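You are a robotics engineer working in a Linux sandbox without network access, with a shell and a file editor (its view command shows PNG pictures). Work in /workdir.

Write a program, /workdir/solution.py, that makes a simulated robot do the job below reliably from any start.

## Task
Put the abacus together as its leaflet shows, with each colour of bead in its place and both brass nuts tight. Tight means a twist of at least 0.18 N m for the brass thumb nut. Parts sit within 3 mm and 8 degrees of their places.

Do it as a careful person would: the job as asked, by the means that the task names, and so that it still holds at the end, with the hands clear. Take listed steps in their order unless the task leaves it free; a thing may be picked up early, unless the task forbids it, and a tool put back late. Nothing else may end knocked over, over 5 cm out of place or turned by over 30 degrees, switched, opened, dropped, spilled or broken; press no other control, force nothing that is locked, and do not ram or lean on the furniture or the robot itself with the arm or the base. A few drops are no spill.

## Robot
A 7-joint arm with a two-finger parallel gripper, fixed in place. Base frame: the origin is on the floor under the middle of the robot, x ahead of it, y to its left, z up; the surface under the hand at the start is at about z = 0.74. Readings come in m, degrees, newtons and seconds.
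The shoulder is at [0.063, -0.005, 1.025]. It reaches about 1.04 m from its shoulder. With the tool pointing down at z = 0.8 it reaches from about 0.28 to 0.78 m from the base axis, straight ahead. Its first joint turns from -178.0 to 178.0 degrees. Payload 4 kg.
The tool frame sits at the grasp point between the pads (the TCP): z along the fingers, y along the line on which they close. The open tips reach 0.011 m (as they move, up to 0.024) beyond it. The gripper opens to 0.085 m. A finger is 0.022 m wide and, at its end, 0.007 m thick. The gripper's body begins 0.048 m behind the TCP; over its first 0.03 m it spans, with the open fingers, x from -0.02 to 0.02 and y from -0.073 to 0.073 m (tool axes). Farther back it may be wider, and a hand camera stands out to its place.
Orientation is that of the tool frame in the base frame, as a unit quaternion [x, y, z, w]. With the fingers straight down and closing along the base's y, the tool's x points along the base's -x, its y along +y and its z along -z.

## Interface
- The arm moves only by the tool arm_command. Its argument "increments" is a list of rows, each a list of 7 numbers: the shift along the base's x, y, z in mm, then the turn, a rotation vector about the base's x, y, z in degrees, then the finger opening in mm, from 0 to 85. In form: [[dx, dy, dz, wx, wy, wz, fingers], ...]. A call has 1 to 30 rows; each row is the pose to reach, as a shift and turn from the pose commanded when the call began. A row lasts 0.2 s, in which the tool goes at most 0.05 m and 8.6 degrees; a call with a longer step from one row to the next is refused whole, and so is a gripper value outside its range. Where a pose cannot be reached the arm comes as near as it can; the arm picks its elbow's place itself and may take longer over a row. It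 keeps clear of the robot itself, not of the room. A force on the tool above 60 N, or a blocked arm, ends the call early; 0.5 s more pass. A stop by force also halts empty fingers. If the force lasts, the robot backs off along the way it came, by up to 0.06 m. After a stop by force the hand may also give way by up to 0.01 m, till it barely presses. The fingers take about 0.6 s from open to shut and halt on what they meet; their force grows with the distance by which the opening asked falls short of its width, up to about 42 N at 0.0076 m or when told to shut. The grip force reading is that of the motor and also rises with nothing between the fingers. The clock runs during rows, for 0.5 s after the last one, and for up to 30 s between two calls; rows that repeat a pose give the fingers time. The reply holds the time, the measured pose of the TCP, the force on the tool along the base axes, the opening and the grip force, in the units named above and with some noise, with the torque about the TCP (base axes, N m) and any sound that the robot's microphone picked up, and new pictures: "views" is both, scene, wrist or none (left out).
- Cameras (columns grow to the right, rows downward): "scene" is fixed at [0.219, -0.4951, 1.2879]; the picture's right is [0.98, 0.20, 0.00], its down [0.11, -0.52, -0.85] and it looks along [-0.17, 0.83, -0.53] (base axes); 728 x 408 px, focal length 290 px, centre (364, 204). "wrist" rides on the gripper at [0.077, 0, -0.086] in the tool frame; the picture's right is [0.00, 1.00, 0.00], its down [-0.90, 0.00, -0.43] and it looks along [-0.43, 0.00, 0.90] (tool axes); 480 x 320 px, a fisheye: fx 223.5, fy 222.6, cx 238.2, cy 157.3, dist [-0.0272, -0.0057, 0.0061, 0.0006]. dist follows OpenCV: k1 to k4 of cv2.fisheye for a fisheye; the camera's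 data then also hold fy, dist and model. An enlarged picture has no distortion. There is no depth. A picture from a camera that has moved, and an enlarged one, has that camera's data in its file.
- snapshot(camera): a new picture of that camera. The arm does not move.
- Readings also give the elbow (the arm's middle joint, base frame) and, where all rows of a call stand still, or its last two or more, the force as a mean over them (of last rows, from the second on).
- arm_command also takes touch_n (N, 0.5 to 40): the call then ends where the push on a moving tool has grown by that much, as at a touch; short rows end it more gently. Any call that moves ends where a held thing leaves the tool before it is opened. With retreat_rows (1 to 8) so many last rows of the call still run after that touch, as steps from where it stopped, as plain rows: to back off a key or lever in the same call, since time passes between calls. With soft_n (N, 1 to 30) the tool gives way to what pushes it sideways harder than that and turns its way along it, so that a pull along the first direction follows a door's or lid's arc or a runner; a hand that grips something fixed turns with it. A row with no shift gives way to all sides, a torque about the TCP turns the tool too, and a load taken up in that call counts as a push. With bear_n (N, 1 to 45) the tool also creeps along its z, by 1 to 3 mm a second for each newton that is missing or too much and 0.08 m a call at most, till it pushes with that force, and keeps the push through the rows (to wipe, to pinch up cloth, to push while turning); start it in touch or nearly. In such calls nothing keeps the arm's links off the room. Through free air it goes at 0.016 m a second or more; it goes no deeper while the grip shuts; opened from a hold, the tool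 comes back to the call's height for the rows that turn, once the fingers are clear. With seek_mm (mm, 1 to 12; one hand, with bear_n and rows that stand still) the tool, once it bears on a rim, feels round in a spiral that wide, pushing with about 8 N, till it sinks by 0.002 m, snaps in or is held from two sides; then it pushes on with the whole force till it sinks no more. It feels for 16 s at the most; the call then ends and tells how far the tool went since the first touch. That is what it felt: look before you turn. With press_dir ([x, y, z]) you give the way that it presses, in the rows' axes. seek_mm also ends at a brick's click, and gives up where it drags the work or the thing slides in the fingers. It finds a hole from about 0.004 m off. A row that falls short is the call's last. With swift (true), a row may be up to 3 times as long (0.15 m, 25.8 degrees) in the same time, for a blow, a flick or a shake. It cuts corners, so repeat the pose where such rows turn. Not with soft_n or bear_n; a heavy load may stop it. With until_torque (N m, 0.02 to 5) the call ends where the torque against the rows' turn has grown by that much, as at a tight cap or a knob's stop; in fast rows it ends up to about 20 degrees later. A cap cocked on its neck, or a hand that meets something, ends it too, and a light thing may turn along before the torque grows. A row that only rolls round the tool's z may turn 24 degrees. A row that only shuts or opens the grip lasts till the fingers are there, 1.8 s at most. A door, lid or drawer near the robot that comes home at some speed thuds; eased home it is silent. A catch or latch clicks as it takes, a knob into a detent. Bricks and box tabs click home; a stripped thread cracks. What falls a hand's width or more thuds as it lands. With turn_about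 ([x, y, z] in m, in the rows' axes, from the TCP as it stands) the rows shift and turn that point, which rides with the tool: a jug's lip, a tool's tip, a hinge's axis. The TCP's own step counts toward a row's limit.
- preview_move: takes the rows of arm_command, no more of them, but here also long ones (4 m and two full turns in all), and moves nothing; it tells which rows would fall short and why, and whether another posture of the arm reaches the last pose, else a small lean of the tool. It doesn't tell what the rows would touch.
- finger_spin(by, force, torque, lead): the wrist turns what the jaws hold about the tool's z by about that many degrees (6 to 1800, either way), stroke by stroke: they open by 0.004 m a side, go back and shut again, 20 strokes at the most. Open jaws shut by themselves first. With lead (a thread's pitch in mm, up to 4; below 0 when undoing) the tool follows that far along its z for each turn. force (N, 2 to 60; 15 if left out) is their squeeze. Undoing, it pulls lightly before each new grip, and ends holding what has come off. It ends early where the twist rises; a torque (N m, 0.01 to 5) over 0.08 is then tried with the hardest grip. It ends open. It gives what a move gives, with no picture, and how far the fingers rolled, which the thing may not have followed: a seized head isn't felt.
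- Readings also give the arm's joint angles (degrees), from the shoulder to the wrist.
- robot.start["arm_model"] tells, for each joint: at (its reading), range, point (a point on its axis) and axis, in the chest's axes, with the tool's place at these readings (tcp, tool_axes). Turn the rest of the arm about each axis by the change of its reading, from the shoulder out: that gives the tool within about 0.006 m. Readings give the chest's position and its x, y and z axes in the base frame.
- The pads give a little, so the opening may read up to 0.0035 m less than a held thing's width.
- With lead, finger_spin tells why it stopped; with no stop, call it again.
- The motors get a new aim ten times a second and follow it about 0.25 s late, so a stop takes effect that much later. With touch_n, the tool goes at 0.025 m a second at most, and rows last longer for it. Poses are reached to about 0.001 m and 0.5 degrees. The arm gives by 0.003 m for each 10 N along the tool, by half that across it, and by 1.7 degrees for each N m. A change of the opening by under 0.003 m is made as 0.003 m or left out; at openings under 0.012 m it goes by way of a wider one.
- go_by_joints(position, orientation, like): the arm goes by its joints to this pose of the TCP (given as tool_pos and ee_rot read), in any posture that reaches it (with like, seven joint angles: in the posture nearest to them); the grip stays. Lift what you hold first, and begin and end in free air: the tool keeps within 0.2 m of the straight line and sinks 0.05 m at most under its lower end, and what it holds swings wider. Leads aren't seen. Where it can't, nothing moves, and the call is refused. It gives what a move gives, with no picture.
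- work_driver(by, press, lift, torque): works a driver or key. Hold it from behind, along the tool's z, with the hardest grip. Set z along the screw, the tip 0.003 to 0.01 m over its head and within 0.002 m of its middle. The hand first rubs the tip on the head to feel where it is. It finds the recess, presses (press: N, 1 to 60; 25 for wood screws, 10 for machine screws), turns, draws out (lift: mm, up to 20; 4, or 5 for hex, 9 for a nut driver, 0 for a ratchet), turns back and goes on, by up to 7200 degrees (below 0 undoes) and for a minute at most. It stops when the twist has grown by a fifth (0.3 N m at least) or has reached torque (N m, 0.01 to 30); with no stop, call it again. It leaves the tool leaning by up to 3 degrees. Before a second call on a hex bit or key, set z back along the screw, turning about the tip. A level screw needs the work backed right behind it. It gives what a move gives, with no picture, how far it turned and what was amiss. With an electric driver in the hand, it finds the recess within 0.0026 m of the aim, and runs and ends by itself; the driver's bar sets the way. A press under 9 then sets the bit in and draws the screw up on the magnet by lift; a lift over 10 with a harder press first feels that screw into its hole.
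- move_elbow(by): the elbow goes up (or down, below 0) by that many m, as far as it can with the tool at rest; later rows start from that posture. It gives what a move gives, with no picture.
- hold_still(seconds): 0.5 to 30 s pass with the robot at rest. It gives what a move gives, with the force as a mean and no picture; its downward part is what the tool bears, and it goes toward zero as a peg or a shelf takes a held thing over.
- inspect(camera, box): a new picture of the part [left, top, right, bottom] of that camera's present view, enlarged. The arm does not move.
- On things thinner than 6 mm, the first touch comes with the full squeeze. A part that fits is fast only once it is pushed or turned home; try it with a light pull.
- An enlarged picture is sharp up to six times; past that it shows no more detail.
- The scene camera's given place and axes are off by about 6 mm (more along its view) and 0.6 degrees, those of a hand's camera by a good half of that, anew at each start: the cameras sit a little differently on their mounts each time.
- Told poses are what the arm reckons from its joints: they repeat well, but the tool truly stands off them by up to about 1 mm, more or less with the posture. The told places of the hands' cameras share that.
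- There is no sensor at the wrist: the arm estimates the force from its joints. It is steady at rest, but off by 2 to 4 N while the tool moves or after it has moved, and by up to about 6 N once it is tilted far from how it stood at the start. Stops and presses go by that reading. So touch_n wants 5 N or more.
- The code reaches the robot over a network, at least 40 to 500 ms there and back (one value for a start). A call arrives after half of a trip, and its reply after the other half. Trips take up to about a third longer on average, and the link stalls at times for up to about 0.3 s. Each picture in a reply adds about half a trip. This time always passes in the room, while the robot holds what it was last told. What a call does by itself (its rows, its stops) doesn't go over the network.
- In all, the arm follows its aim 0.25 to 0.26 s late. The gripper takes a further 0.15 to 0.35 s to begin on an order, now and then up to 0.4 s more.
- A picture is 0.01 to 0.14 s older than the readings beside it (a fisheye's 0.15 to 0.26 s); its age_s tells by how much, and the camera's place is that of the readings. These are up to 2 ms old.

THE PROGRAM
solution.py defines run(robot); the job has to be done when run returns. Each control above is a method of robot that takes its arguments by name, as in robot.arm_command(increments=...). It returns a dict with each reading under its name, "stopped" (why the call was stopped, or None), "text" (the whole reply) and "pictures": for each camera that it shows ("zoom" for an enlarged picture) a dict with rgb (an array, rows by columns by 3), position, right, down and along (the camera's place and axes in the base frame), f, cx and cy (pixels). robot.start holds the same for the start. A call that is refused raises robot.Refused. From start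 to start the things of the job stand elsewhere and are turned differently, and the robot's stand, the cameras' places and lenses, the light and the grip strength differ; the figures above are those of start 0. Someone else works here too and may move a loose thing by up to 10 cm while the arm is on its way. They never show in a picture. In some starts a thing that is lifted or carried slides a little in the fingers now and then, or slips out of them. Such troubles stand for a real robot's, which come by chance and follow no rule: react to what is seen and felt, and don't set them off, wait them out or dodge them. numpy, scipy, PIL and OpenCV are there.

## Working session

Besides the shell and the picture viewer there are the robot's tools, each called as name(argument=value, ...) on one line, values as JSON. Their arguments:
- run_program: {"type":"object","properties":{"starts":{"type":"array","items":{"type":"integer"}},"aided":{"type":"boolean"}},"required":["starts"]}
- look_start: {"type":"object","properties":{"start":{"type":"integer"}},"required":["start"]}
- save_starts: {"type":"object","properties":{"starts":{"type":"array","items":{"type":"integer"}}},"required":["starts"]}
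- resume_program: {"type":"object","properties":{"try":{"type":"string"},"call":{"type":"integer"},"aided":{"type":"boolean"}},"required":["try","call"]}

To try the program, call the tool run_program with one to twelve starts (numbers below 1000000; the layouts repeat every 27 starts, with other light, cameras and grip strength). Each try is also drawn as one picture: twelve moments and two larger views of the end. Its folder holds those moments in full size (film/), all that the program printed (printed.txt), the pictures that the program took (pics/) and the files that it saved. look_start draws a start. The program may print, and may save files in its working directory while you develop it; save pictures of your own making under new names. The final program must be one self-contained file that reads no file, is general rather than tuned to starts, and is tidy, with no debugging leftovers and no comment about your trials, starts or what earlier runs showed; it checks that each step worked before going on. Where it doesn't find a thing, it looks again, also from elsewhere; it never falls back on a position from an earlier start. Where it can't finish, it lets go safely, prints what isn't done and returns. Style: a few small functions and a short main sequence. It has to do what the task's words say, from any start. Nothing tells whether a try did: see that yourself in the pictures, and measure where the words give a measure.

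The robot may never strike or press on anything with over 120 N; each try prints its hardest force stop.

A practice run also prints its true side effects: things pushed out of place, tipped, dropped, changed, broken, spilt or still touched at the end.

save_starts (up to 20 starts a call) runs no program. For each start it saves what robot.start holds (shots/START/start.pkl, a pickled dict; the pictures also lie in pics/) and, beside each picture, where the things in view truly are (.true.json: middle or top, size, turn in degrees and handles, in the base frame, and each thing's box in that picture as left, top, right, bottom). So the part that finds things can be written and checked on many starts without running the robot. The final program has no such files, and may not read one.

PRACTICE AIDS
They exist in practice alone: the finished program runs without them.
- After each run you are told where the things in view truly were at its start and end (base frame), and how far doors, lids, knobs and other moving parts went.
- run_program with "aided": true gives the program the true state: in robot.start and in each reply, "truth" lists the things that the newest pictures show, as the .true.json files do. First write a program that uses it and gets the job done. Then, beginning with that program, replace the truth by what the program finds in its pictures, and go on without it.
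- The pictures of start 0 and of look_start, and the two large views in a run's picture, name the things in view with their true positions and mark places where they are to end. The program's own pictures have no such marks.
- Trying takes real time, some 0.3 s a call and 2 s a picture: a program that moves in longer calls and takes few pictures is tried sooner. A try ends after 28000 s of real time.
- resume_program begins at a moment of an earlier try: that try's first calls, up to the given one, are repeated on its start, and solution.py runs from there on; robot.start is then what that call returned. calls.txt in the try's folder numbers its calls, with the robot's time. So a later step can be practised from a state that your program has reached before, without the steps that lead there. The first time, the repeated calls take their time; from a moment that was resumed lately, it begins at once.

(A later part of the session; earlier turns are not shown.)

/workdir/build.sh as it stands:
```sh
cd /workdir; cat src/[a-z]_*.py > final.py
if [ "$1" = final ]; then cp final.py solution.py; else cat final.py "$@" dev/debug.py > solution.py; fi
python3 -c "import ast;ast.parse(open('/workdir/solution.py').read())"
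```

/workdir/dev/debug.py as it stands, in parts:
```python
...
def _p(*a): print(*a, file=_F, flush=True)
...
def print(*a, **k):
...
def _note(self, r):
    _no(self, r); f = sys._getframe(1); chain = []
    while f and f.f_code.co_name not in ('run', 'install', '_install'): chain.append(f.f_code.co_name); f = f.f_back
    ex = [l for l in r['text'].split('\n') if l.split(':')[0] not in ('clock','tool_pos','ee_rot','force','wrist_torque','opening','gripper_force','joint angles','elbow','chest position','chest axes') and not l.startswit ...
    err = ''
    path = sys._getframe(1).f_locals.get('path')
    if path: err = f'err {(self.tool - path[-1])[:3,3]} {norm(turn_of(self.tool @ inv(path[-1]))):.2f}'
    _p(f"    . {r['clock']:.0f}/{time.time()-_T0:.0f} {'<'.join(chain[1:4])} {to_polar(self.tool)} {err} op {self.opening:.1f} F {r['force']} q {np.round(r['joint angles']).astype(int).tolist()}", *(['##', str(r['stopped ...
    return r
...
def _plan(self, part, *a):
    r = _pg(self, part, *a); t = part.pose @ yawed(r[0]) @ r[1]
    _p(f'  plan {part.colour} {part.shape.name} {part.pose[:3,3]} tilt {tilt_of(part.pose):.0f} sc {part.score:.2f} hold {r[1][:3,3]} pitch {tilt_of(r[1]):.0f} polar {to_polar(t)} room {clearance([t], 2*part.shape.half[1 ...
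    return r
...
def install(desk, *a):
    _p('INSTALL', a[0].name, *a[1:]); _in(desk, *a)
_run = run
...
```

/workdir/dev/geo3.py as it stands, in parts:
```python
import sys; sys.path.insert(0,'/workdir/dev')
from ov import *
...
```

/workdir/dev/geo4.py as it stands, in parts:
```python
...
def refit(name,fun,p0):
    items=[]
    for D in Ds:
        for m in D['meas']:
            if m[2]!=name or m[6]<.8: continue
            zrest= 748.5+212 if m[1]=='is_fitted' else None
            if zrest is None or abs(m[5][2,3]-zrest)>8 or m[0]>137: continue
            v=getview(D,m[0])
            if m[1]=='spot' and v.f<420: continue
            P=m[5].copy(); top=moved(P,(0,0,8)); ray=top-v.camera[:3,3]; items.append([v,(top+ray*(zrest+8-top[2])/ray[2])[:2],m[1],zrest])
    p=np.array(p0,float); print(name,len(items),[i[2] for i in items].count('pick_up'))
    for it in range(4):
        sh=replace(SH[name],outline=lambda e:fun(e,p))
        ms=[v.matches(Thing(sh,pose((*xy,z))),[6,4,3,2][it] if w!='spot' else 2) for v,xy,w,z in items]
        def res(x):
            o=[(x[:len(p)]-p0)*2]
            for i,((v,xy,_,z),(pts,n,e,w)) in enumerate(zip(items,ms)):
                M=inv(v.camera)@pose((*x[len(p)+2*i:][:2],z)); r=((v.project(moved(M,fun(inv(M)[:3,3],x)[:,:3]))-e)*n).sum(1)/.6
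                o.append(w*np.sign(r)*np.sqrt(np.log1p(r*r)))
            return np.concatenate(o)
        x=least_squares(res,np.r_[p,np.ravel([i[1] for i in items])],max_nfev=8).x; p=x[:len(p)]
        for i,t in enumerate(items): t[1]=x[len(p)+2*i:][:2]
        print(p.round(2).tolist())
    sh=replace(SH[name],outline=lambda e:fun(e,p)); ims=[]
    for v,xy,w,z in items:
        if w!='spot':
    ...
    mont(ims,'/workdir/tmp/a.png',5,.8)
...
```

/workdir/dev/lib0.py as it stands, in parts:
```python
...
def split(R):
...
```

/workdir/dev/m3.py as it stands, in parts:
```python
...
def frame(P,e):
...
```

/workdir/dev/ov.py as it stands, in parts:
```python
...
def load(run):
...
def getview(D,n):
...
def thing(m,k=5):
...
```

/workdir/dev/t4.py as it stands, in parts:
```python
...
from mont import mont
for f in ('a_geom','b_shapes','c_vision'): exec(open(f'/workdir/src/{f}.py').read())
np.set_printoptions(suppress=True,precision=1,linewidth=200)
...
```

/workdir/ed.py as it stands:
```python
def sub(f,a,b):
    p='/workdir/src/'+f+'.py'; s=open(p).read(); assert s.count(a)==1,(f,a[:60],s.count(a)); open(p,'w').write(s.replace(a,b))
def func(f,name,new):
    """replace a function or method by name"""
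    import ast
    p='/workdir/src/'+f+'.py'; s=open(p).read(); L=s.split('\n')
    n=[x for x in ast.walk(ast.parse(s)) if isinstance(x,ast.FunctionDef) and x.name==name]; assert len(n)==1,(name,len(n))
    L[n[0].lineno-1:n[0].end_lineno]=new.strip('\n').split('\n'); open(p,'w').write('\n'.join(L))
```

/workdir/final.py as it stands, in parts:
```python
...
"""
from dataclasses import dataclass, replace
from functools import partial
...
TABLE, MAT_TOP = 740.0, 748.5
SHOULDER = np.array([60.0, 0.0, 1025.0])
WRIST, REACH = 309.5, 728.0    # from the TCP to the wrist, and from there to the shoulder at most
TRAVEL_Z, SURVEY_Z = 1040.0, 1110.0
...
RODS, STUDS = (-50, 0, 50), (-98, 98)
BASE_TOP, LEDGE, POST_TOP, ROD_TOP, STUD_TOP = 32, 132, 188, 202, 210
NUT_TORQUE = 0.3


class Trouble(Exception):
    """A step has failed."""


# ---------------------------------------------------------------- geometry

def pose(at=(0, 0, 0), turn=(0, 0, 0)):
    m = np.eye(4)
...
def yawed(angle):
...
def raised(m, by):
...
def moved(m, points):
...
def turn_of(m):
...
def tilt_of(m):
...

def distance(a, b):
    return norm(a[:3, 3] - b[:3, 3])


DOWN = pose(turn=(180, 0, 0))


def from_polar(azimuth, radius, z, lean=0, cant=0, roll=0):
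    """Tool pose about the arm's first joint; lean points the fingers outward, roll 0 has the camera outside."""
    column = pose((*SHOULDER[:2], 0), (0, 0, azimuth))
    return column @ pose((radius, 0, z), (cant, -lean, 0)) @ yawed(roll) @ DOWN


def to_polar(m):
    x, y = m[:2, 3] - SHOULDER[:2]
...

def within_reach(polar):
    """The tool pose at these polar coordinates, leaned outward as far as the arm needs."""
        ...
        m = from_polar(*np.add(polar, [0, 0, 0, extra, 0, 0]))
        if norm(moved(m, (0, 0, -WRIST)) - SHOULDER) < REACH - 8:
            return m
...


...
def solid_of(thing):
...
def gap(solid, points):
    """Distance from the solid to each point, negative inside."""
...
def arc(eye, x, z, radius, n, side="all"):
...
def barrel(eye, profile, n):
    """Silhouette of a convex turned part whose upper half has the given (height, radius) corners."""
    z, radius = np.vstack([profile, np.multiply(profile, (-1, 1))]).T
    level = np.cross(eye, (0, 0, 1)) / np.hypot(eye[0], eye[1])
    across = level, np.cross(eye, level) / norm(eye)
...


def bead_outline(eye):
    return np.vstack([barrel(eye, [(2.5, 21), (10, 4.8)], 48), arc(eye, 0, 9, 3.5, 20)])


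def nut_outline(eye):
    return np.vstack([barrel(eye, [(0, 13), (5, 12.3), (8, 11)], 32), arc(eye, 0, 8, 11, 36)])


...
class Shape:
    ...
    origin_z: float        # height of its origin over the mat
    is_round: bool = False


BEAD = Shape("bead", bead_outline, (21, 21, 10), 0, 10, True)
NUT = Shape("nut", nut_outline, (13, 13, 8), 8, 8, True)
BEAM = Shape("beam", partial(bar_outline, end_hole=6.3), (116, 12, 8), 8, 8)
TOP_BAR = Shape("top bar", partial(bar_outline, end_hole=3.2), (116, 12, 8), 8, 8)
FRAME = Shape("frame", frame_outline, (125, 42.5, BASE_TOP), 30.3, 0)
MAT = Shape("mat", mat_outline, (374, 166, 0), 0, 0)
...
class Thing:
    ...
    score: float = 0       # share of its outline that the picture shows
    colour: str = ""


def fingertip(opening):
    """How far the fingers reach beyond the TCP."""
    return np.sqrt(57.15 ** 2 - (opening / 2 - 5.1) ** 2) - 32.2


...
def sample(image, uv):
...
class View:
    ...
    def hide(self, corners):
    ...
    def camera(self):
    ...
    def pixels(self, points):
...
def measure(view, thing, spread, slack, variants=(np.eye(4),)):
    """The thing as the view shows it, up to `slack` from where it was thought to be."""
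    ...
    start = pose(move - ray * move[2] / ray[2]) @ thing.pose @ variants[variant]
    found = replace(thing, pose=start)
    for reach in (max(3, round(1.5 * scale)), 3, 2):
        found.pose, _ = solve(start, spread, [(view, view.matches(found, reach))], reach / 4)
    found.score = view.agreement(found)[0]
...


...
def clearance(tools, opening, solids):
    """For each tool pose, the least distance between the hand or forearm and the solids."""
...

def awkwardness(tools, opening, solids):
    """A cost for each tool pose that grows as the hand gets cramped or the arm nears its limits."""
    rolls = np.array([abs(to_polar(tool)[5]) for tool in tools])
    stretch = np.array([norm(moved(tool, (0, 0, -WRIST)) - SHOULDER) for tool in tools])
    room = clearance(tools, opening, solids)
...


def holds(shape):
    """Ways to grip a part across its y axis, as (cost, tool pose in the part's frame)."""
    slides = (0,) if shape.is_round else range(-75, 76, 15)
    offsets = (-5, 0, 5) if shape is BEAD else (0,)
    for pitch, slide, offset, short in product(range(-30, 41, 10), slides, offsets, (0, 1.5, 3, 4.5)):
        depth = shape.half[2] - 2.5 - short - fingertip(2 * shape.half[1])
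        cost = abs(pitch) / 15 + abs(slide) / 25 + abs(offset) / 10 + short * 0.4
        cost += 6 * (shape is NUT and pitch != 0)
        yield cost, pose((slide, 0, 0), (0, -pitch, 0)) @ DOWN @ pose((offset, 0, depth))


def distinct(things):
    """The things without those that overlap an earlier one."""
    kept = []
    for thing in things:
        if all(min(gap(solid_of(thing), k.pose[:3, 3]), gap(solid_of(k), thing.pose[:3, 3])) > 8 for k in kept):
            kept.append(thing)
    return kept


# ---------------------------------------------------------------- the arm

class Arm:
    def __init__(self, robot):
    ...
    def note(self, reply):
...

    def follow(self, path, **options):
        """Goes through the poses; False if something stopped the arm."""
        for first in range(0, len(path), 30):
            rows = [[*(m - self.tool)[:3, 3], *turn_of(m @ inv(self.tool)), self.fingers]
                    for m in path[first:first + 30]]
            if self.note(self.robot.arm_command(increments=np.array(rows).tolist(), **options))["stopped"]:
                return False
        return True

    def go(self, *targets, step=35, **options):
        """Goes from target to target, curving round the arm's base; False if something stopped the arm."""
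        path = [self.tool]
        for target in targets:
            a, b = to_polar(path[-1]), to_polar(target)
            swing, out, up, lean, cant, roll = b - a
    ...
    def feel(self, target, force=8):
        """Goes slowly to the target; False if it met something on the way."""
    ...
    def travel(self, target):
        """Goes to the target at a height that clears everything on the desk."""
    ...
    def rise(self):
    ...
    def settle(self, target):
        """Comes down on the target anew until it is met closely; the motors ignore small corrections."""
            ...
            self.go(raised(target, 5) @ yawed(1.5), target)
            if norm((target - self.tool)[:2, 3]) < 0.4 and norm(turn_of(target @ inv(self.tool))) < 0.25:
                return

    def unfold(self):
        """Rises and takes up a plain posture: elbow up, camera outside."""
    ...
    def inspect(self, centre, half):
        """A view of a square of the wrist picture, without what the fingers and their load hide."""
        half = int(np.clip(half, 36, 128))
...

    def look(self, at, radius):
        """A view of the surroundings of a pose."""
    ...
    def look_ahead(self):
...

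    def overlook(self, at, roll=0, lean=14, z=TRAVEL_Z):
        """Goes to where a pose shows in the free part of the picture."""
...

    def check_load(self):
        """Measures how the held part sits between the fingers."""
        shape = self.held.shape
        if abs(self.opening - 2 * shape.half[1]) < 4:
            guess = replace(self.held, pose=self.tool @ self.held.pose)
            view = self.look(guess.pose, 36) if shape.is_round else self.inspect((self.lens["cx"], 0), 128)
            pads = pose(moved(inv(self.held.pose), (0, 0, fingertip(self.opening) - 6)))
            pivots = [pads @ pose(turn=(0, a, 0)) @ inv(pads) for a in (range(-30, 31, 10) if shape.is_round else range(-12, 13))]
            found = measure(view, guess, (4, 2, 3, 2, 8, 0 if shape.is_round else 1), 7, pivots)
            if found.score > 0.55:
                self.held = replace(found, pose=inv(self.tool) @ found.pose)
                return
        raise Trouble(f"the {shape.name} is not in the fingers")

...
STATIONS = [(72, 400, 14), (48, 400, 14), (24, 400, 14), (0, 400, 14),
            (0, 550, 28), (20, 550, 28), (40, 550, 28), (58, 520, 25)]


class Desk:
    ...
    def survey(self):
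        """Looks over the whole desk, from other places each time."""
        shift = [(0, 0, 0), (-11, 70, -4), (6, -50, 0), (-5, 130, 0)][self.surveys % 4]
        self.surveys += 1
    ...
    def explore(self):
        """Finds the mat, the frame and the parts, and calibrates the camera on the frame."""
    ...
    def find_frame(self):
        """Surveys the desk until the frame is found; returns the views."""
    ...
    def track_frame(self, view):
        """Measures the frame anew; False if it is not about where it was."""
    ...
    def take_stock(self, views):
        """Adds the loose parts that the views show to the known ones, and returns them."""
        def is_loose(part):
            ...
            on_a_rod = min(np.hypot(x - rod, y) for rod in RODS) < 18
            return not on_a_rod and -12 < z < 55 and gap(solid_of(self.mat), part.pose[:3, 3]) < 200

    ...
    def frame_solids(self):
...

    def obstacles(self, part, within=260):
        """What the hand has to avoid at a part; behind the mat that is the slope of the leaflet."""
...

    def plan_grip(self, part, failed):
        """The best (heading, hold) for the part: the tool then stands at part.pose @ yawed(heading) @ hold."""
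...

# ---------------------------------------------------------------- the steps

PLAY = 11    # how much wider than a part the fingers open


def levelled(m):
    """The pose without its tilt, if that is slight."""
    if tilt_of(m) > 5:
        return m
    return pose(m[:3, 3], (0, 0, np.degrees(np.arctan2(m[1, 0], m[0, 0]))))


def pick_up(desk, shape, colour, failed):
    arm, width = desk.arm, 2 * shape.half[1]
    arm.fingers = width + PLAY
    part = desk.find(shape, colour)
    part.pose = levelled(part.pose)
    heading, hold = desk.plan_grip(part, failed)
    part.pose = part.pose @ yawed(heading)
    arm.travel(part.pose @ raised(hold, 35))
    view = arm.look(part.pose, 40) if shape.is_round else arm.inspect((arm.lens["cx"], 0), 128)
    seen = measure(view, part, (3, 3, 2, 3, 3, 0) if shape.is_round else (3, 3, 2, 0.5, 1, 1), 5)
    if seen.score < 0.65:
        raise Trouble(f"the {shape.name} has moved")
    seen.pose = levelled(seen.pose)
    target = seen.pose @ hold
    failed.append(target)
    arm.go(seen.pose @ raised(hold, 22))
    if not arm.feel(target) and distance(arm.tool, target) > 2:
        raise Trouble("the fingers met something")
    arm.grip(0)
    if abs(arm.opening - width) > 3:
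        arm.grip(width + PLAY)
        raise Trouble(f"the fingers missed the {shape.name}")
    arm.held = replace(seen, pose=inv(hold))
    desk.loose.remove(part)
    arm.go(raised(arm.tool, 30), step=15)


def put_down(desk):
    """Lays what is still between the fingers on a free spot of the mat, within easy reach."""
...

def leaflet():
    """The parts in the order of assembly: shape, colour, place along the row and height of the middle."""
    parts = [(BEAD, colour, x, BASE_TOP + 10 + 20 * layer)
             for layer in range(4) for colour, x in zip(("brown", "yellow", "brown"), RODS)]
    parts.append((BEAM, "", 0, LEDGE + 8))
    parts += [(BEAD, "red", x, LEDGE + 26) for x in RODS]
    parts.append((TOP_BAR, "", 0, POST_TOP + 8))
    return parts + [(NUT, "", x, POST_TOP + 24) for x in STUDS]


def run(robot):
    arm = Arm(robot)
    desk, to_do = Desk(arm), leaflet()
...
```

View /workdir/tmp/a.png

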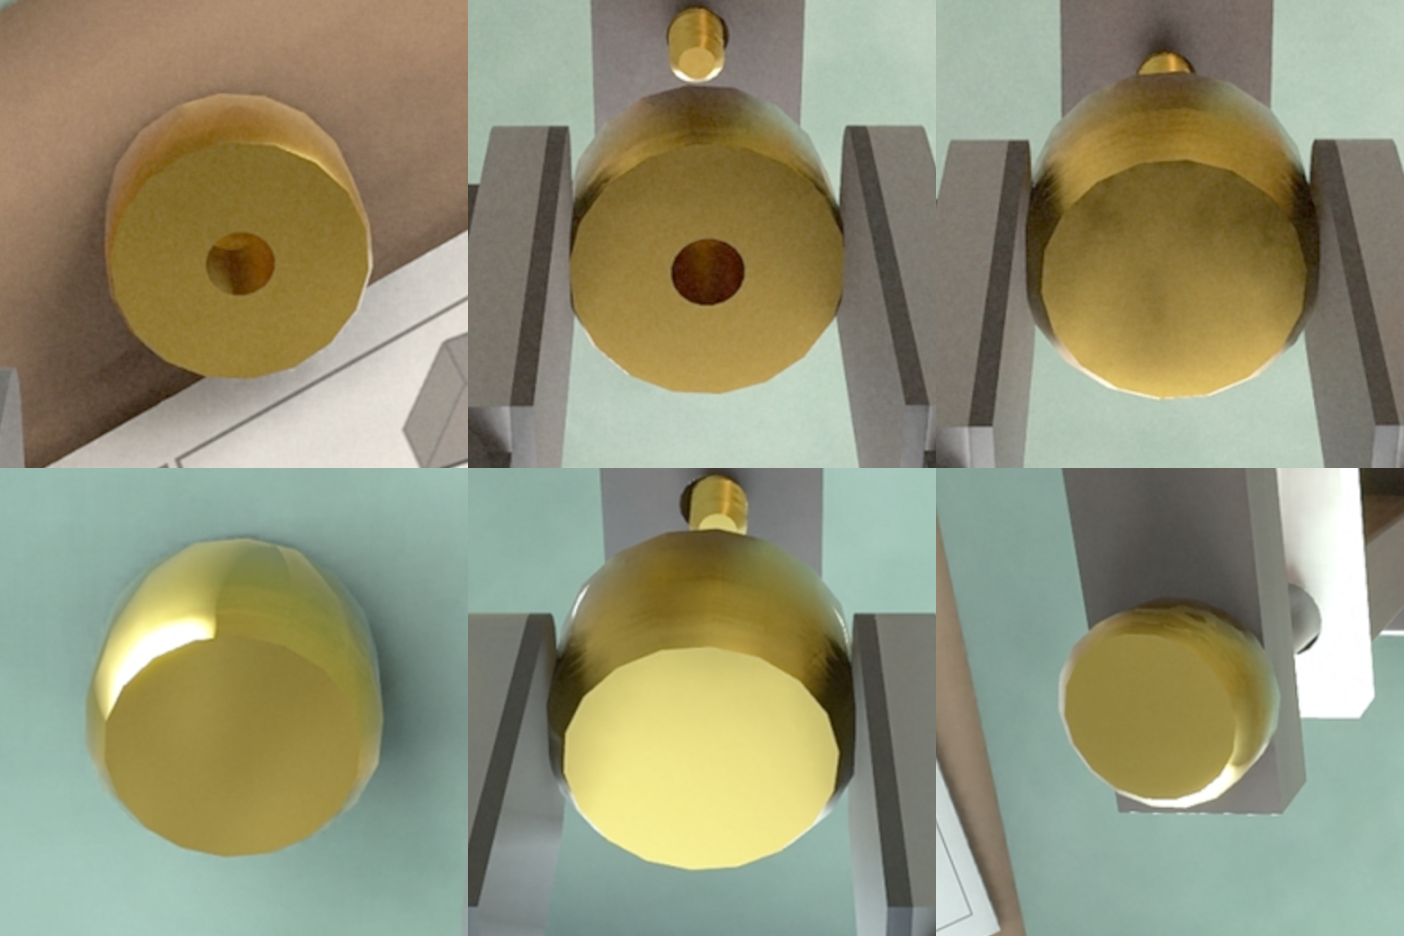

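```bash
cd /workdir && export OMP_NUM_THREADS=1 && python3 - <<'E'
from ed import *
sub('b_shapes','''    """Silhouette of a convex turned part whose upper half has the given (height, radius) corners."""
    z, radius = np.vstack([profile, np.multiply(profile, (-1, 1))]).T
''','''    """Silhouette of a convex turned part with the given (height, radius) corners."""
    z, radius = np.transpose(profile)
''')
sub('b_shapes','[(2.5, 21), (10, 4.8)]','[(-10, 4.8), (-2.5, 21), (2.5, 21), (10, 4.8)]')
sub('b_shapes','barrel(eye, [(0, 13), (5, 12.3), (8, 11)], 32), arc(eye, 0, 8, 11, 36)','barrel(eye, [(-8, 12), (-7, 12.9), (5, 12.9), (8, 10.9)], 32), arc(eye, 0, 8, 10.9, 36)')
E
sh build.sh; cat > dev/t_nut.py <<'E'
import sys; sys.path.insert(0,'/workdir/dev')
from ov import *
Ds={r:load(r) for r in '012_start0 013_start1 013_start7 013_start12 013_start26'.split()}
for prof in ([(-8, 12), (-7, 12.9), (5, 12.9), (8, 10.9)],[(-8, 12), (-7, 12.9), (6, 12.9), (8, 10.9)],[(-8, 12), (-7, 12.9), (4, 12.9), (8, 10.9)]):
  sh=replace(NUT,outline=lambda eye:np.vstack([barrel(eye,prof,32),arc(eye,0,8,10.9,36)])); print(prof); R={}
  for r,D in Ds.items():
    for m in D['meas']:
        if m[2]=='nut' and m[6]>.7 and m[0]<139 and (m[1]!='spot' or m[6]>.85):
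            v=getview(D,m[0]); t=Thing(sh,pose(m[5][:3,3]))
            for _ in range(2): t=measure(v,t,(5,5,8,8,8,0),4)
            R.setdefault(m[1],[]).append((t.score,t.pose[2,3]-(756.5 if m[1]!='is_fitted' else 960.5) if m[1]!='check_load' else (inv(v.tool)@t.pose)[2,3],tilt_of(t.pose)))
  for k,x in R.items():
    x=np.array(x)
    if k=='spot': print(k,len(x),np.percentile(x*[100,1,1],[5,25,50,75,95],axis=0).T.round(1).tolist())
    else: print(k,(x[:,0]*100).round(),x[:,1],x[:,2])
E
python3 dev/t_nut.py
```

```text
[(-8, 12), (-7, 12.9), (5, 12.9), (8, 10.9)]
spot 117 [[87.1, 91.3, 93.3, 95.3, 97.3], [-10.7, -7.2, -4.3, -0.0, 5.3], [1.1, 2.2, 3.1, 5.5, 10.2]]
pick_up [85. 89. 87. 92. 87. 84. 89. 93. 90. 88. 85.] [ 0.5  0.3 -0.9 -0.2  0.2 -0.1 -0.4  0.2  1.1  0.4 -0.1] [0.7 0.9 0.3 0.3 0.2 0.3 0.2 0.1 0.2 0.2 2.7]
check_load [90. 85. 95. 94. 94. 95. 87. 90. 91. 82.] [19.4 19.7 22.3 22.6 21.  23.5 19.3 20.7 19.3 21.1] [0.2 0.4 0.5 0.5 0.1 0.7 0.9 0.3 0.2 0.9]
is_fitted [93. 92. 93. 93. 90. 93. 92. 90. 92.] [-0.7 -0.4 -1.4 -1.3 -0.9 -0.3 -0.9 -0.9  1.2] [0.8 0.6 0.8 0.6 0.8 0.2 0.4 1.1 0.5]
[(-8, 12), (-7, 12.9), (6, 12.9), (8, 10.9)]
spot 117 [[86.5, 90.9, 93.4, 95.4, 97.1], [-11.4, -8.2, -5.1, -1.6, 6.1], [0.9, 2.3, 3.3, 6.1, 10.4]]
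pick_up [77. 81. 78. 80. 76. 69. 79. 84. 86. 83. 77.] [ 0.5  0.9 -0.9 -1.1  0.2  2.6 -0.4  0.4  1.3  0.3  0.1] [0.5 1.1 0.3 1.2 0.3 1.6 0.2 0.1 0.2 0.1 2.5]
check_load [85. 79. 87. 88. 86. 88. 79. 81. 82. 72.] [19.3 19.7 22.3 22.7 21.  23.5 19.2 20.7 19.3 20.8] [0.1 0.6 0.5 0.4 0.2 0.7 1.  0.3 0.2 0.8]
is_fitted [93. 90. 92. 90. 91. 82. 87. 90. 92.] [-1.3 -0.8 -2.5 -1.9 -2.  -0.  -0.9 -2.  -0.3] [0.5 0.6 0.9 0.5 0.9 0.1 0.4 1.  0.7]
[(-8, 12), (-7, 12.9), (4, 12.9), (8, 10.9)]
spot 117 [[86.5, 91.2, 93.1, 95.0, 97.2], [-10.2, -5.6, -3.6, 0.4, 6.5], [0.9, 1.9, 3.1, 4.8, 10.6]]
pick_up [86. 91. 89. 91. 85. 85. 89. 94. 90. 89. 89.] [ 0.5  0.4 -0.7  0.   0.4  0.4 -0.3  0.4  1.3  0.7  0.4] [0.5 0.5 0.2 0.3 0.4 0.3 0.4 0.1 0.2 0.6 0.2]
check_load [91. 85. 94. 94. 94. 93. 87. 91. 93. 81.] [19.4 19.7 22.3 22.5 21.  23.4 19.2 20.7 19.2 20.8] [0.1 0.4 0.6 0.4 0.1 0.5 1.  0.2 0.2 0.8]
is_fitted [93. 92. 93. 92. 89. 93. 94. 90. 91.] [-0.8 -0.2 -1.3 -1.2 -2.1  1.  -0.8 -1.   1.6] [1.  0.6 0.9 0.7 2.4 0.3 0.4 0.9 1.2]
```

```bash
cd /workdir && export OMP_NUM_THREADS=1 && python3 - <<'E'
from ed import *
sub('b_shapes','(5, 12.9)','(4.5, 12.9)')
E
sh build.sh; grep -n "left the tool" runs/013_start9/dbg.txt runs/013_start7/dbg.txt | cut -c1-150; grep -n "^mount" runs/013*/dbg.txt | cut -c1-220; python3 - <<'E'
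import sys; sys.path.insert(0,'/workdir/dev')
from ov import *
D=load('013_start9'); n=len(D['views']); print(n)
vs=[getview(D,i) for i in range(n-70,n)]
x,y=np.meshgrid(np.arange(-200,1300,1.5),np.arange(1100,-500,-1.5)); g=np.dstack([x,y,x*0+745])
best=np.full(x.shape,1e9); im=np.zeros(x.shape+(3,))
for v in vs:
    uv=v.pixels(g); fr=sample(v.free,uv)>0; d=np.hypot(x-v.camera[0,3],y-v.camera[1,3]); k=fr&(d<best); best[k]=d[k]; im[k]=sample(v.rgb,uv)[k]
im=im[...,::-1].astype(np.uint8).copy()
for r in (720,950): cv2.circle(im,(int(260/1.5),int(1100/1.5)),int(r/1.5),(0,255,255),1)
cv2.imwrite('/workdir/tmp/a.png',im)
E
```

```text
runs/013_start9/dbg.txt:298:    . 442/425 go<travel<line_up [  49.3  658.9 1040.7   11.2   -4.7  -32.4] err [-28.3 261.1   0.7] 62.03 op 0.0 F [-0.9, 
runs/013_start7/dbg.txt:382:    . 681/691 go<travel<line_up [  59.8  453.2 1040.1   -0.1    0.4  -33.8] err [-128.1  118.     0.1] 71.11 op 0.0 F [0.0
runs/013_start1/dbg.txt:37:mount [ 4.1 -1.4  2.1] [0.09, -0.01, 0.08] frame [585.1 250.5 748.5] [0.0, 0.0, 134.85] mat [567.1 224.1 748.5] [0.0, 0.0, -45.12]
runs/013_start12/dbg.txt:31:mount [-3.8  2.7 -0.5] [-0.2, 0.02, 0.14] frame [507.8 208.8 748.5] [0.0, 0.0, 54.06] mat [547.9 205.9 748.5] [0.0, 0.0, -45.08]
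runs/013_start20/dbg.txt:33:mount [-1.4 -3.9 -0.2] [0.34, 0.04, 0.28] frame [583.4 252.3 748.5] [0.0, 0.0, 135.02] mat [540.2 214.5 748.5] [0.0, 0.0, -45.01]
runs/013_start26/dbg.txt:34:mount [-4.  -3.   2.5] [0.09, 0.12, -0.01] frame [584.3 251.  748.5] [0.0, 0.0, 134.87] mat [567.2 223.9 748.5] [0.0, 0.0, -45.0]
runs/013_start7/dbg.txt:34:mount [-4.3 -4.3 -1.1] [0.14, 0.5, 0.07] frame [514.1 252.2 748.5] [0.0, 0.0, 135.01] mat [496.8 225.5 748.5] [0.0, 0.0, -44.98]
runs/013_start9/dbg.txt:34:mount [-1.  -2.5 -3.1] [0.1, -0.03, 0.16] frame [583.9 250.7 748.5] [0.0, 0.0, 134.97] mat [566.6 223.9 748.5] [0.0, 0.0, -45.03]
213
```

View /workdir/tmp/a.png

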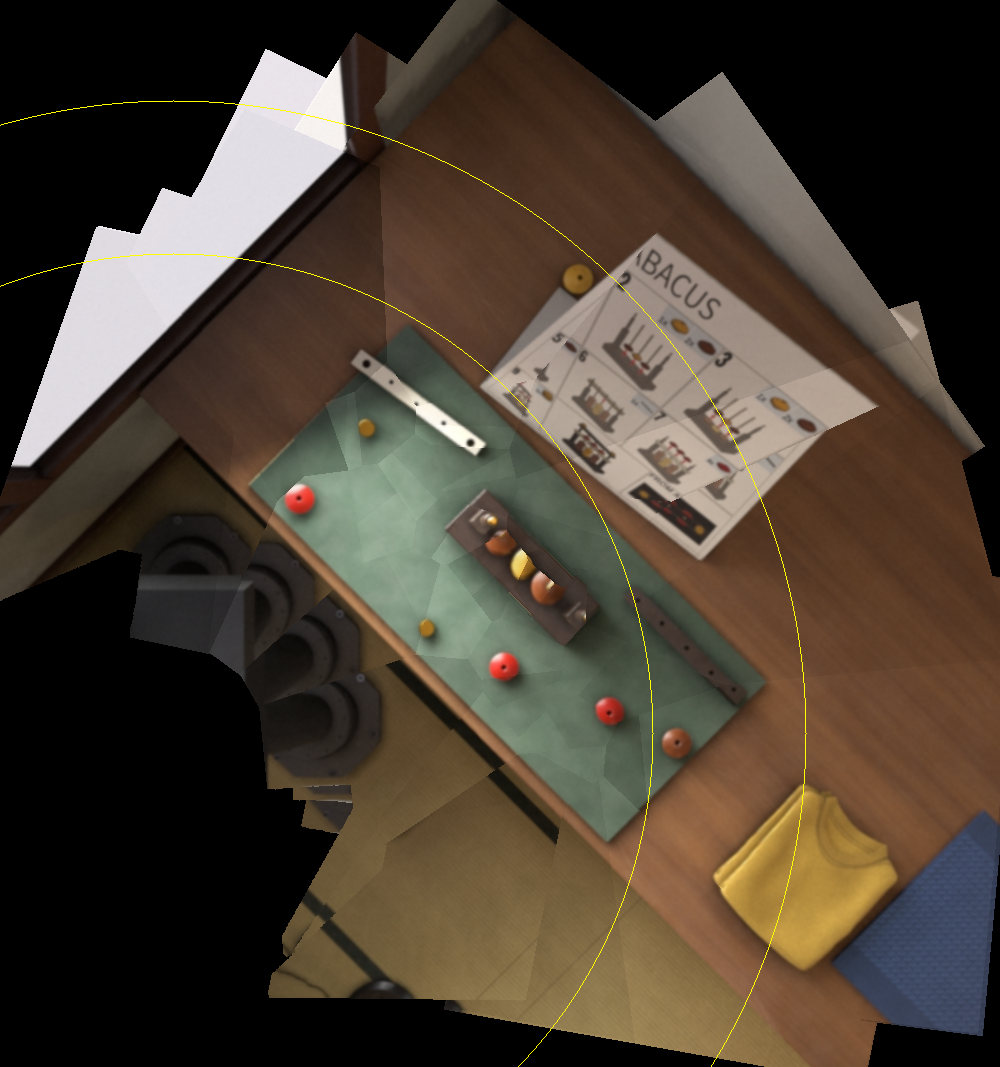

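```bash
cd /workdir && export OMP_NUM_THREADS=1 && python3 - <<'E'
from ed import *
sub('a_geom','from dataclasses','from contextlib import suppress\nfrom dataclasses')
sub('a_geom','''NUT_TORQUE = 0.3

''','''
PLAY = 11    # how much wider than a part the fingers open
# The twist (N m) asked of each run of strokes; the last ones allow for pads that slip early.
NUT_TORQUES = (0.3, 0.3, 0.3, 0.3, 0.27, 0.25, 0.25, 0.23)

''')
sub('a_geom','''    """A step has failed."""
''','''    """A step has failed."""


class Lost(Trouble):
    """A part has left the fingers."""
''')
sub('a_geom','''def distance(a, b):
    return norm(a[:3, 3] - b[:3, 3])
''','''def distance(a, b):
    return norm(a[:3, 3] - b[:3, 3])


def angle_between(a, b):
    return norm(turn_of(a @ inv(b)))


def levelled(m):
    """The pose without its tilt, if that is slight."""
    if tilt_of(m) > 5:
        return m
    return pose(m[:3, 3], (0, 0, np.degrees(np.arctan2(m[1, 0], m[0, 0]))))
''')
sub('b_shapes','''    is_round: bool = False

''','''    is_round: bool = False

    @property
    def width(self):
        return 2 * self.half[1]

''')
func('d_plan','holds','''
def holds(shape):
    """Ways to grip a part across its y axis, as (cost, tool pose in the part's frame)."""
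    slides = (0,) if shape.is_round else range(-90, 91, 15)
    offsets = (-5, 0, 5) if shape is BEAD else (0,)
    for pitch, slide, offset, short in product(range(-30, 71, 10), slides, offsets, (0, 1.5, 3, 4.5)):
        depth = shape.half[2] - 2.5 - short - fingertip(shape.width)
        hold = pose((slide, 0, 0), (0, -pitch, 0)) @ DOWN @ pose((offset, 0, depth))
        cost = abs(pitch) / 15 + abs(slide) / 25 + abs(offset) / 10 + short * 0.4
        yield cost + 4 * (not is_handy(shape, hold)), hold


def pitch_of(hold):
    """How far the tool is pitched from the part's axis; above 0 the camera is uppermost."""
    return np.degrees(np.arctan2(hold[2, 0], -hold[2, 2]))


def is_handy(shape, hold):
    """Whether a part that is held like this can be mounted without taking it anew."""
    if shape is NUT:
        return abs(pitch_of(hold)) < 3 and norm(hold[:2, 3]) < 2 and hold[2, 3] < fingertip(NUT.width) - 2
    return -15 < pitch_of(hold) < 35
''')
sub('d_plan','''def awkwardness(''','''def leeway(places, shape, solids):
    """For each pose of a part, about the least distance between it and the solids."""
    spine = np.outer(np.linspace(-1, 1, 13), (shape.half[0] - shape.half[1], 0, 0))
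    spines = np.array([moved(place, spine) for place in places])
    return np.min([gap(solid, spines).min(1) for solid in solids], axis=0) - shape.half[1]


def stretch_of(tool):
    return norm(moved(tool, (0, 0, -WRIST)) - SHOULDER)


def awkwardness(''')
sub('d_plan','''def stretch_of(tool):
    return norm(moved(tool, (0, 0, -WRIST)) - SHOULDER)


''','')
sub('a_geom','def within_reach(','''def stretch_of(tool):
    return norm(moved(tool, (0, 0, -WRIST)) - SHOULDER)


def within_reach(''')
sub('a_geom','if norm(moved(m, (0, 0, -WRIST)) - SHOULDER) <','if stretch_of(m) <')
sub('d_plan','[norm(moved(tool, (0, 0, -WRIST)) - SHOULDER) for','[stretch_of(tool) for')

func('e_arm','follow','''
    def follow(self, path, **options):
        """Goes through the poses; False if something stopped the arm."""
        for first in range(0, len(path), 30):
            rows = [[*(m - self.tool)[:3, 3], *turn_of(m @ inv(self.tool)), self.fingers]
                    for m in path[first:first + 30]]
            stopped = self.note(self.robot.arm_command(increments=np.array(rows).tolist(), **options))["stopped"]
            if self.held and self.opening < 10:
                self.let_go()
                raise Lost("a part slipped out of the fingers")
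            if stopped:
                return False
        return True
''')
sub('e_arm','norm(turn_of(target @ inv(self.tool))) < 0.25','angle_between(target, self.tool) < 0.25')
func('e_arm','grip','''
    def grip(self, shape, hold):
        self.fingers = 0
        self.follow([self.tool] * 3)
        self.held = Thing(shape, inv(hold))
        if abs(self.opening - shape.width) > 3:
            self.let_go()
            raise Trouble(f"the fingers missed the {shape.name}")

    def let_go(self):
        self.fingers, self.held = self.held.shape.width + PLAY, None
        self.follow([self.tool] * 3)

    def spin(self, angle, torque):
        """Turns a nut by strokes, ending open with the wrist in mid range; returns the reply."""
        self.fingers, self.held = NUT.width + PLAY, None
        reply = self.note(self.robot.finger_spin(by=angle, force=15, torque=torque, lead=1.0))
        back = np.linspace(0, reply["joint angles"][-1], 12)
        self.follow([self.tool] * 3 + [self.tool @ yawed(roll) for roll in back])
        return reply
''')
func('e_arm','check_load','''
    def check_load(self):
        """Measures how the held part sits between the fingers."""
        shape, guess = self.held.shape, replace(self.held, pose=self.tool @ self.held.pose)
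        pads = pose(moved(inv(self.held.pose), (0, 0, fingertip(self.opening) - 6)))
        swings = range(-30, 31, 10) if shape.is_round else range(-12, 13)
        variants = [pads @ pose(turn=(0, swing, 0)) @ inv(pads) for swing in swings]
        found = measure(self.look_closely(guess), guess, (4, 2, 3, 2, 8, 1), 7, variants)
        if found.score < 0.6 or abs(self.opening - shape.width) > 4:
            raise Trouble(f"the {shape.name} sits badly in the fingers")
        self.held = replace(found, pose=inv(self.tool) @ found.pose)
''')
sub('e_arm','''    def overlook(''','''    def look_closely(self, part):
        return self.look(part.pose, 38) if part.shape.is_round else self.inspect((self.lens["cx"], 0), 128)

    def overlook(''')
sub('e_arm','without what the fingers and their load hide','without what the fingers hide')
sub('c_vision','''    found = replace(thing, pose=start)
''','''    found = replace(thing, pose=start)
    spread = (*spread[:5], 0) if thing.shape.is_round else spread
''')

sub('f_task','shift = [(0, 0, 0), (-11, 70, -4), (6, -50, 0), (-5, 130, 0)][self.surveys % 4]','shift = SURVEY_SHIFTS[self.surveys % len(SURVEY_SHIFTS)]')
sub('f_task','''(58, 520, 25)]
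''','''(58, 520, 25)]
SURVEY_SHIFTS = [(0, 0, 0), (-11, 70, -4), (10, -50, 0), (-24, 130, 0)]
''')
sub('f_task','part.pose[:3, 3]) < 200','part.pose[:3, 3]) < 280')
func('f_task','find','''
    def find(self, wanted):
        """A loose part like the wanted one, as seen just now from right above it."""
        def nearest(parts, at):
            alike = [t for t in parts if t.shape is wanted.shape and t.colour == wanted.colour]
            return min(alike, key=lambda t: distance(t.pose, at) + 1000 * (t.score < 0.8), default=None)

        for search in (False, True):
            if search:
                self.take_stock(self.survey())
            while guess := nearest(self.loose, self.frame.pose):
                self.loose.remove(guess)
                self.arm.overlook(guess.pose)
                if part := nearest(self.take_stock([self.arm.look(guess.pose, 160)]), guess.pose):
                    return part
        raise Trouble(f"no {wanted.name} is to be seen")
''')
sub('b_shapes','''    colour: str = ""

''','''    colour: str = ""

    @property
    def name(self):
        return f"{self.colour} {self.shape.name}".strip()

''')
func('f_task','obstacles','''
    def fixtures(self, part):
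        """The frame, and what has to be reckoned with around the mat and the part: the leaflet and walls."""
        x, y, _ = moved(inv(self.mat.pose), part.pose[:3, 3])
        leaflet = pose((0, max(MAT.half[1], y + 30), 0), (-30, 0, 0))
        walls = [yawed(-90 * side) @ pose((0, max(MAT.half[0] + 200, side * x + 30), 0)) for side in (-1, 1)]
        bounds = [(self.mat.pose @ at @ pose((0, 100, 0)), (600, 100, 400), False) for at in (leaflet, *walls)]
        return self.frame_solids() + bounds

    def obstacles(self, part, within=260):
        return self.fixtures(part) + [solid_of(t) for t in self.loose if 15 < distance(t.pose, part.pose) < within]
''')
func('f_task','plan_grip','''
    def plan_grip(self, part, tried):
        """Turns the part's axes so that it is best gripped across y, and returns the hold."""
        width = part.shape.width
        headings = [part.pose @ yawed(a) for a in range(0, 360, 15 if part.shape.is_round else 180)]
        options = [(cost, heading, hold) for cost, hold in holds(part.shape) for heading in headings]
        tools = np.array([heading @ hold for _, heading, hold in options])
        ground = [(pose((0, 0, TABLE - 50)), (2000, 2000, 50), False),
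                  (raised(self.mat.pose, -20), np.add(MAT.half, (1, 1, 20)), False)]
        costs = awkwardness(tools, width + PLAY, self.obstacles(part)) + [option[0] for option in options]
        costs[clearance(tools, width + PLAY, ground) < 1.2 + fingertip(width) - fingertip(width + PLAY)] = np.inf
        costs += 0.4 * norm(tools[:, :3, 1] - self.arm.tool[:3, 1], axis=1)
        for tool in tried:
            costs += 3 * (distance(tool, part.pose) < 40) * (abs(tools[:, :3, 1] @ tool[:3, 1]) > 0.9)
        if np.isinf(costs.min()):
            raise Trouble(f"the {part.name} is out of reach")
        _, part.pose, hold = options[costs.argmin()]
        return hold
''')
s=open('src/f_task.py').read()
i=s.index('# ---------------------------------------------------------------- the steps')
open('src/f_task.py','w').write(s[:i])
open('src/g_steps.py','w').write('''# ---------------------------------------------------------------- the steps

def close_in(desk, part, tried):
    """Hovers over a part and measures it until the hand stands right for the best hold; returns that."""
    arm = desk.arm
    part.pose = levelled(part.pose)
    hold = desk.plan_grip(part, tried)
    for _ in range(3):
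        arm.travel(part.pose @ raised(hold, 35))
        spread = (3, 3, 6, 5, 5, 0) if part.shape.is_round else (3, 3, 2, 0.5, 1, 1)
        view = arm.look_closely(part)
        seen = measure(view, measure(view, part, spread, 5), spread, 2)
        if seen.score < 0.65:
            break
        part.pose = levelled(seen.pose)
        hold = desk.plan_grip(part, tried)
        if angle_between(part.pose @ hold, arm.tool) < 20 and distance(part.pose @ hold, arm.tool) < 55:
            return hold
    raise Trouble(f"the {part.name} does not lie as it was seen")


def pick_up(desk, wanted, tried):
    """Lifts a part like the wanted one, avoiding the grips that were tried in vain."""
    arm = desk.arm
    arm.fingers = wanted.shape.width + PLAY
    part = desk.find(wanted)
    hold = close_in(desk, part, tried)
    tried.append(part.pose @ hold)
    arm.go(part.pose @ raised(hold, 22))
    arm.feel(part.pose @ hold)
    if distance(arm.tool, part.pose @ hold) > 3:
        raise Trouble(f"the fingers did not get around the {part.name}")
    arm.grip(part, hold)
    desk.loose.remove(part)
    arm.go(raised(arm.tool, 45), step=15)
    if not is_handy(part.shape, hold):
        raise Trouble(f"the {part.name} needs a better grip")


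def put_down(desk):
    """Lays what is still between the fingers on a free spot of the mat, within easy reach."""
    arm, part = desk.arm, desk.arm.held
    if not part:
        return
    slant = pose(turn=(0, max(0, pitch_of(inv(part.pose)) - 45), 0))
    spots = [desk.mat.pose @ pose((x, y, part.shape.origin_z), (0, 0, yaw)) @ slant
             for x, y, yaw in product(range(-300, 301, 30), range(-120, 121, 30), range(0, 360, 45))
             if (np.abs((x, y)) + abs(yawed(yaw)[:2, 0]) * part.shape.half[0] < MAT.half[:2]).all()]
    tools = [spot @ inv(part.pose) for spot in spots]
    solids = desk.obstacles(desk.mat, np.inf)
    costs = awkwardness(tools, part.shape.width + PLAY, solids) - np.minimum(leeway(spots, part.shape, solids), 30)
    best = np.argmin(costs + [abs(to_polar(spot)[1] - 520) / 50 for spot in spots])
    arm.travel(raised(tools[best], 30))
    arm.feel(raised(tools[best], -1))
    arm.let_go()
    arm.go(raised(arm.tool, 30))
    desk.loose.append(replace(part, pose=spots[best], score=1))


def carry_near(desk):
    """Takes the lifted part toward the frame, staying low over the mat as far as there is room."""
    arm, solids = desk.arm, desk.fixtures(desk.mat)
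    here, there = to_polar(arm.tool), to_polar(desk.frame.pose)
    way = [from_polar(*place, *here[2:]) for place in np.linspace(here[:2], there[:2], 30)]
    room = np.minimum(clearance(way, arm.opening, solids), leeway(way @ arm.held.pose, arm.held.shape, solids))
    free = np.cumprod((room > 25) & [350 < stretch_of(tool) < REACH for tool in way]).sum()
    if free > 3:
        arm.go(way[free - 1])


def lookout(desk, tool, side=1):
    """A pose near a tool pose over the row from which the camera sees the rods past the fingers."""
    inward = np.sign(moved(inv(desk.frame.pose), SHOULDER)[1]) * desk.frame.pose[:3, 1]
    ahead = np.cross((0, 0, 1), tool[:3, 1])
    return within_reach(to_polar(pose(side * 55 * inward - 35 * ahead + (0, 0, TRAVEL_Z - tool[2, 3])) @ tool))


def line_up(desk, x, height):
    """Brings the held part to that place over the row."""
    arm, shape = desk.arm, desk.arm.held.shape
    places = [pose((x, 0, height), (0, 0, spin)) for spin in (0, 180)]
    for _ in range(3):
        tools = [desk.frame.pose @ place @ inv(arm.held.pose) for place in places]
        best = awkwardness(tools, arm.opening, desk.frame_solids()).argmin()
        arm.travel(lookout(desk, tools[best]))
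        view = arm.look_ahead()
        view.hide(moved(arm.tool @ arm.held.pose, list(product(*[(-h, h) for h in shape.half]))))
        if desk.track_frame(view):
            arm.go(raised(desk.frame.pose @ places[best] @ inv(arm.held.pose), 20))
            arm.check_load()
            (arm.go if shape is BEAD else arm.settle)(desk.frame.pose @ places[best] @ inv(arm.held.pose))
            return
        desk.find_frame()
    raise Trouble("the frame does not stay where it is")


def slide_on(desk, part):
    """Threads the held bead or bar, guides it down as far as the hand can follow, and lets go."""
    arm, shape, (x, _, seat) = desk.arm, part.shape, part.pose[:3, 3]
    entry = (ROD_TOP if shape is BEAD else STUD_TOP) + shape.half[2] + 4
    threaded = max(seat + 0.5, POST_TOP + 3)
    for _ in range(4):
        line_up(desk, x, entry)
        start = arm.tool
        arm.feel(raised(start, threaded - entry))
        arm.check_load()
        place = inv(desk.frame.pose) @ arm.tool @ arm.held.pose
        if norm(place[:3, 3] - (x, 0, threaded)) < 4 and tilt_of(place) < (10 if shape is BEAD else 2):
            way = [raised(arm.tool, -depth) for depth in np.arange(threaded - seat)]
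            free = np.cumprod(clearance(way, shape.width + PLAY, desk.frame_solids()) > 4).sum()
            if free > 2:
                arm.feel(way[free - 1])
            arm.let_go()
            arm.go(raised(start, 10), step=20)
            return
        arm.go(raised(start, 20), step=8)
    raise Trouble(f"the {part.name} does not go on")


def start_thread(desk, nut):
    """Sets the held nut on its stud and gives it the first turns."""
    arm = desk.arm
    line_up(desk, nut.pose[0, 3], STUD_TOP + NUT.half[2] + 4)
    if not is_handy(NUT, inv(arm.held.pose)):
        raise Trouble("the nut has shifted in the fingers")
    arm.go(raised(arm.tool, -8), step=1.2, touch_n=6)
    arm.spin(540, NUT_TORQUES[0])


def is_fitted(desk, part):
    """Whether a part is seen at its place on the frame."""
    arm, expected = desk.arm, replace(part, pose=desk.frame.pose @ part.pose)
    tool = min((expected.pose @ yawed(spin) @ DOWN for spin in (0, 180)), key=lambda m: abs(to_polar(m)[5]))
    for side in (1, -1):
        arm.travel(lookout(desk, tool, side))
        view = arm.look(expected.pose, 50) if part.shape.is_round else arm.look_ahead()
        found = measure(view, expected, (2, 2, 6, 2, 2, 1), 3, [pose((0, 0, z)) for z in (0, -20, 20)])
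        if found.score > 0.45 and distance(found.pose, expected.pose) < 9:
            return True
    return False


def tighten(desk, nut):
    """Turns a started nut until it has run down and bears the twist; False if it is gone from its stud."""
    arm, rolled = desk.arm, 0
    if not desk.track_frame(arm.look_ahead()):
        desk.find_frame()
    azimuth, radius, z = to_polar(desk.frame.pose @ nut.pose)[:3]
    grip = from_polar(azimuth, radius, z - 3 + fingertip(NUT.width))
    arm.travel(raised(grip, 25))
    arm.feel(grip)
    for torque in NUT_TORQUES:
        arm.settle(grip)
        reply = arm.spin(720, torque)
        rolled += reply["fingers rolled"]
        if "nothing" in str(reply["stopped"]):
            return False
        if "rose to the torque" in str(reply["stopped"]) and rolled > 900:
            return True
    raise Trouble("a nut does not get tight")


def install(desk, part):
    """Puts one part in its place, starting over if it is missed, moved or lost on the way."""
    tried = []
    for _ in range(8):
        try:
            pick_up(desk, part, tried)
            carry_near(desk)
            (start_thread if part.shape is NUT else slide_on)(desk, part)
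        except Trouble as trouble:
            print(f"Trying again: {trouble}.")
            with suppress(Lost):
                put_down(desk)
        if is_fitted(desk, part) and (part.shape is not NUT or tighten(desk, part)):
            desk.fitted.append(part)
            return
    raise Trouble(f"a {part.name} did not get to its place")


def leaflet():
    """The parts in the order of assembly, each with its pose on the frame."""
    def row(shape, colours, places, bottom):
        return [Thing(shape, pose((x, 0, bottom + shape.half[2])), colour=c) for c, x in zip(colours, places)]

    parts = []
    for layer in range(4):
        parts += row(BEAD, ["brown", "yellow", "brown"], RODS, BASE_TOP + 20 * layer)
    parts += row(BEAM, ["white"], [0], LEDGE) + row(BEAD, ["red"] * 3, RODS, LEDGE + 16)
    return parts + row(TOP_BAR, [""], [0], POST_TOP) + row(NUT, ["", ""], STUDS, POST_TOP + 16)


def run(robot):
    arm = Arm(robot)
    desk, parts = Desk(arm), leaflet()
    try:
        arm.unfold()
        desk.explore()
        for part in parts:
            install(desk, part)
        print("The abacus is together and both nuts are tight.")
    except (Trouble, robot.Refused) as trouble:
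        print(f"Stopped: {trouble}. Not done:", ", ".join(part.name for part in parts[len(desk.fitted):]))
        with suppress(Trouble, robot.Refused):
            put_down(desk)
    with suppress(Trouble, robot.Refused):
        arm.rise()
''')
func('g_steps','leaflet','''
def leaflet():
    """The parts in the order of assembly, each with its pose on the frame."""
    def part(shape, x, bottom, colour=""):
        return Thing(shape, pose((x, 0, bottom + shape.half[2])), colour=colour)

    lower = [part(BEAD, x, BASE_TOP + 20 * layer, colour)
             for layer in range(4) for x, colour in zip(RODS, ("brown", "yellow", "brown"))]
    upper = [part(BEAD, x, LEDGE + 16, "red") for x in RODS]
    nuts = [part(NUT, x, POST_TOP + 16) for x in STUDS]
    return [*lower, part(BEAM, 0, LEDGE), *upper, part(TOP_BAR, 0, POST_TOP), *nuts]
''')
func('e_arm','grip','''
    def grip(self, part, hold):
        self.fingers = 0
        self.follow([self.tool] * 3)
        self.held = replace(part, pose=inv(hold))
        if abs(self.opening - part.shape.width) > 3:
            self.let_go()
            raise Trouble(f"the fingers missed the {part.name}")
''')
s=open('dev/debug.py').read()
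s=s.replace("t = part.pose @ yawed(r[0]) @ r[1]","t = part.pose @ r").replace("hold {r[1][:3,3]} pitch {tilt_of(r[1]):.0f}","hold {r[:3,3]} pitch {pitch_of(r):.0f}")
s=s.replace("_p('INSTALL', a[0].name, *a[1:])","_p('INSTALL', a[0].name, a[0].pose[[0,2],3])").replace("F {r['force']} q","F {r['force']} T {r['wrist_torque'][2]} q")
open('dev/debug.py','w').write(s)
E
sh build.sh; python3 -m pyflakes final.py 2>/dev/null; awk 'length>120' final.py
```

```text
(no output)
```

```bash
cd /workdir && export OMP_NUM_THREADS=1 && python3 - <<'E'
from ed import *
sub('d_plan','abs(pitch_of(hold)) < 3 and','abs(pitch_of(hold)) < 2 and')
sub('e_arm','if self.held and self.opening < 10:','if self.held and (self.opening < 10 or "left the tool" in str(stopped)):')
sub('g_steps','''    arm.feel(grip)
''','''    if not arm.feel(grip, force=15):
        raise Trouble("the fingers do not get around the nut")
''')
E
sh build.sh; cat > rep.py <<'E'
"""compact report of runs"""
import sys,glob,re,numpy as np
num=lambda s:[float(x) for x in re.findall(r'-?\d+\.?\d*',s)]
for d in sorted(sum((glob.glob(f'/workdir/runs/{a}*') for a in sys.argv[1:]),[]),key=lambda s:int(s.split('start')[-1])):
    L=open(d+'/dbg.txt').read().replace('top bar','bar').split('\n'); o=[]
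    for k in ('close_in','track_frame','check_load','is_fitted'):
        v=sorted(int(float(l.split()[3])*100) for l in L if re.match(r'  v\d+ '+k,l)); o.append(f'{k[:5]} '+','.join(map(str,v[:3])))
    P=[l for l in L if l.startswith('  plan')]
    room=[num(l.split('room')[1])[0] for l in P]; pit=sorted({int(num(l.split('pitch')[1])[0]) for l in P})
    print(d.split('/')[-1],'stock',sum(l.startswith('  stock') for l in L),'plans',len(P),*o,'room',min(room),'pitch',pit[0],pit[-1],L[-2][:9])
    cur=''
    for l in L:
        if l.startswith('INSTALL'): cur=l[8:]
        if l.startswith('!! T') and 'together' not in l: print('  ',cur,l[17:])
        if 'left the tool' in l: print('   LOST',l.split(' err')[0].strip())
        if 'check_load' in l and l.startswith('  v'):
            x=num(l.split(' d ')[1].split('inhand')[0])
            if max(map(abs,x[:3]))>2.2 or max(map(abs,x[3:]))>3: print('   slide',cur,l.split()[0],l.split()[3],*[round(a) for a in x])
    s=''
    for l in L:
        if l.startswith('INSTALL nut'): s+='\n   nut'
        elif s and 'rolled' in l: s+=f" z{num(l.split('[')[1])[2]-900:.1f}/{num(l.split('rolled')[1])[0]:.0f}"+('T' if 'torque asked' in l else '' if '## None' in l else l.split('##')[1].split('[')[0][-22:])
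        elif s and 'start_thread' in l and 'force on' in l: s+=f" touch{num(l.split('[')[1])[2]-900:.1f}"
        elif s and 'check_load nut' in l: s+=' in '+','.join(f'{a:.1f}' for a in num(l.split('inhand')[1].split('onframe')[0])[:5:2])
        elif s and 'is_fitted nut' in l: s+=' seen '+','.join(f'{a:.1f}' for a in num(l.split(' d ')[1])[:3])
    print(s[1:])
E
```

```text
(no output)
```

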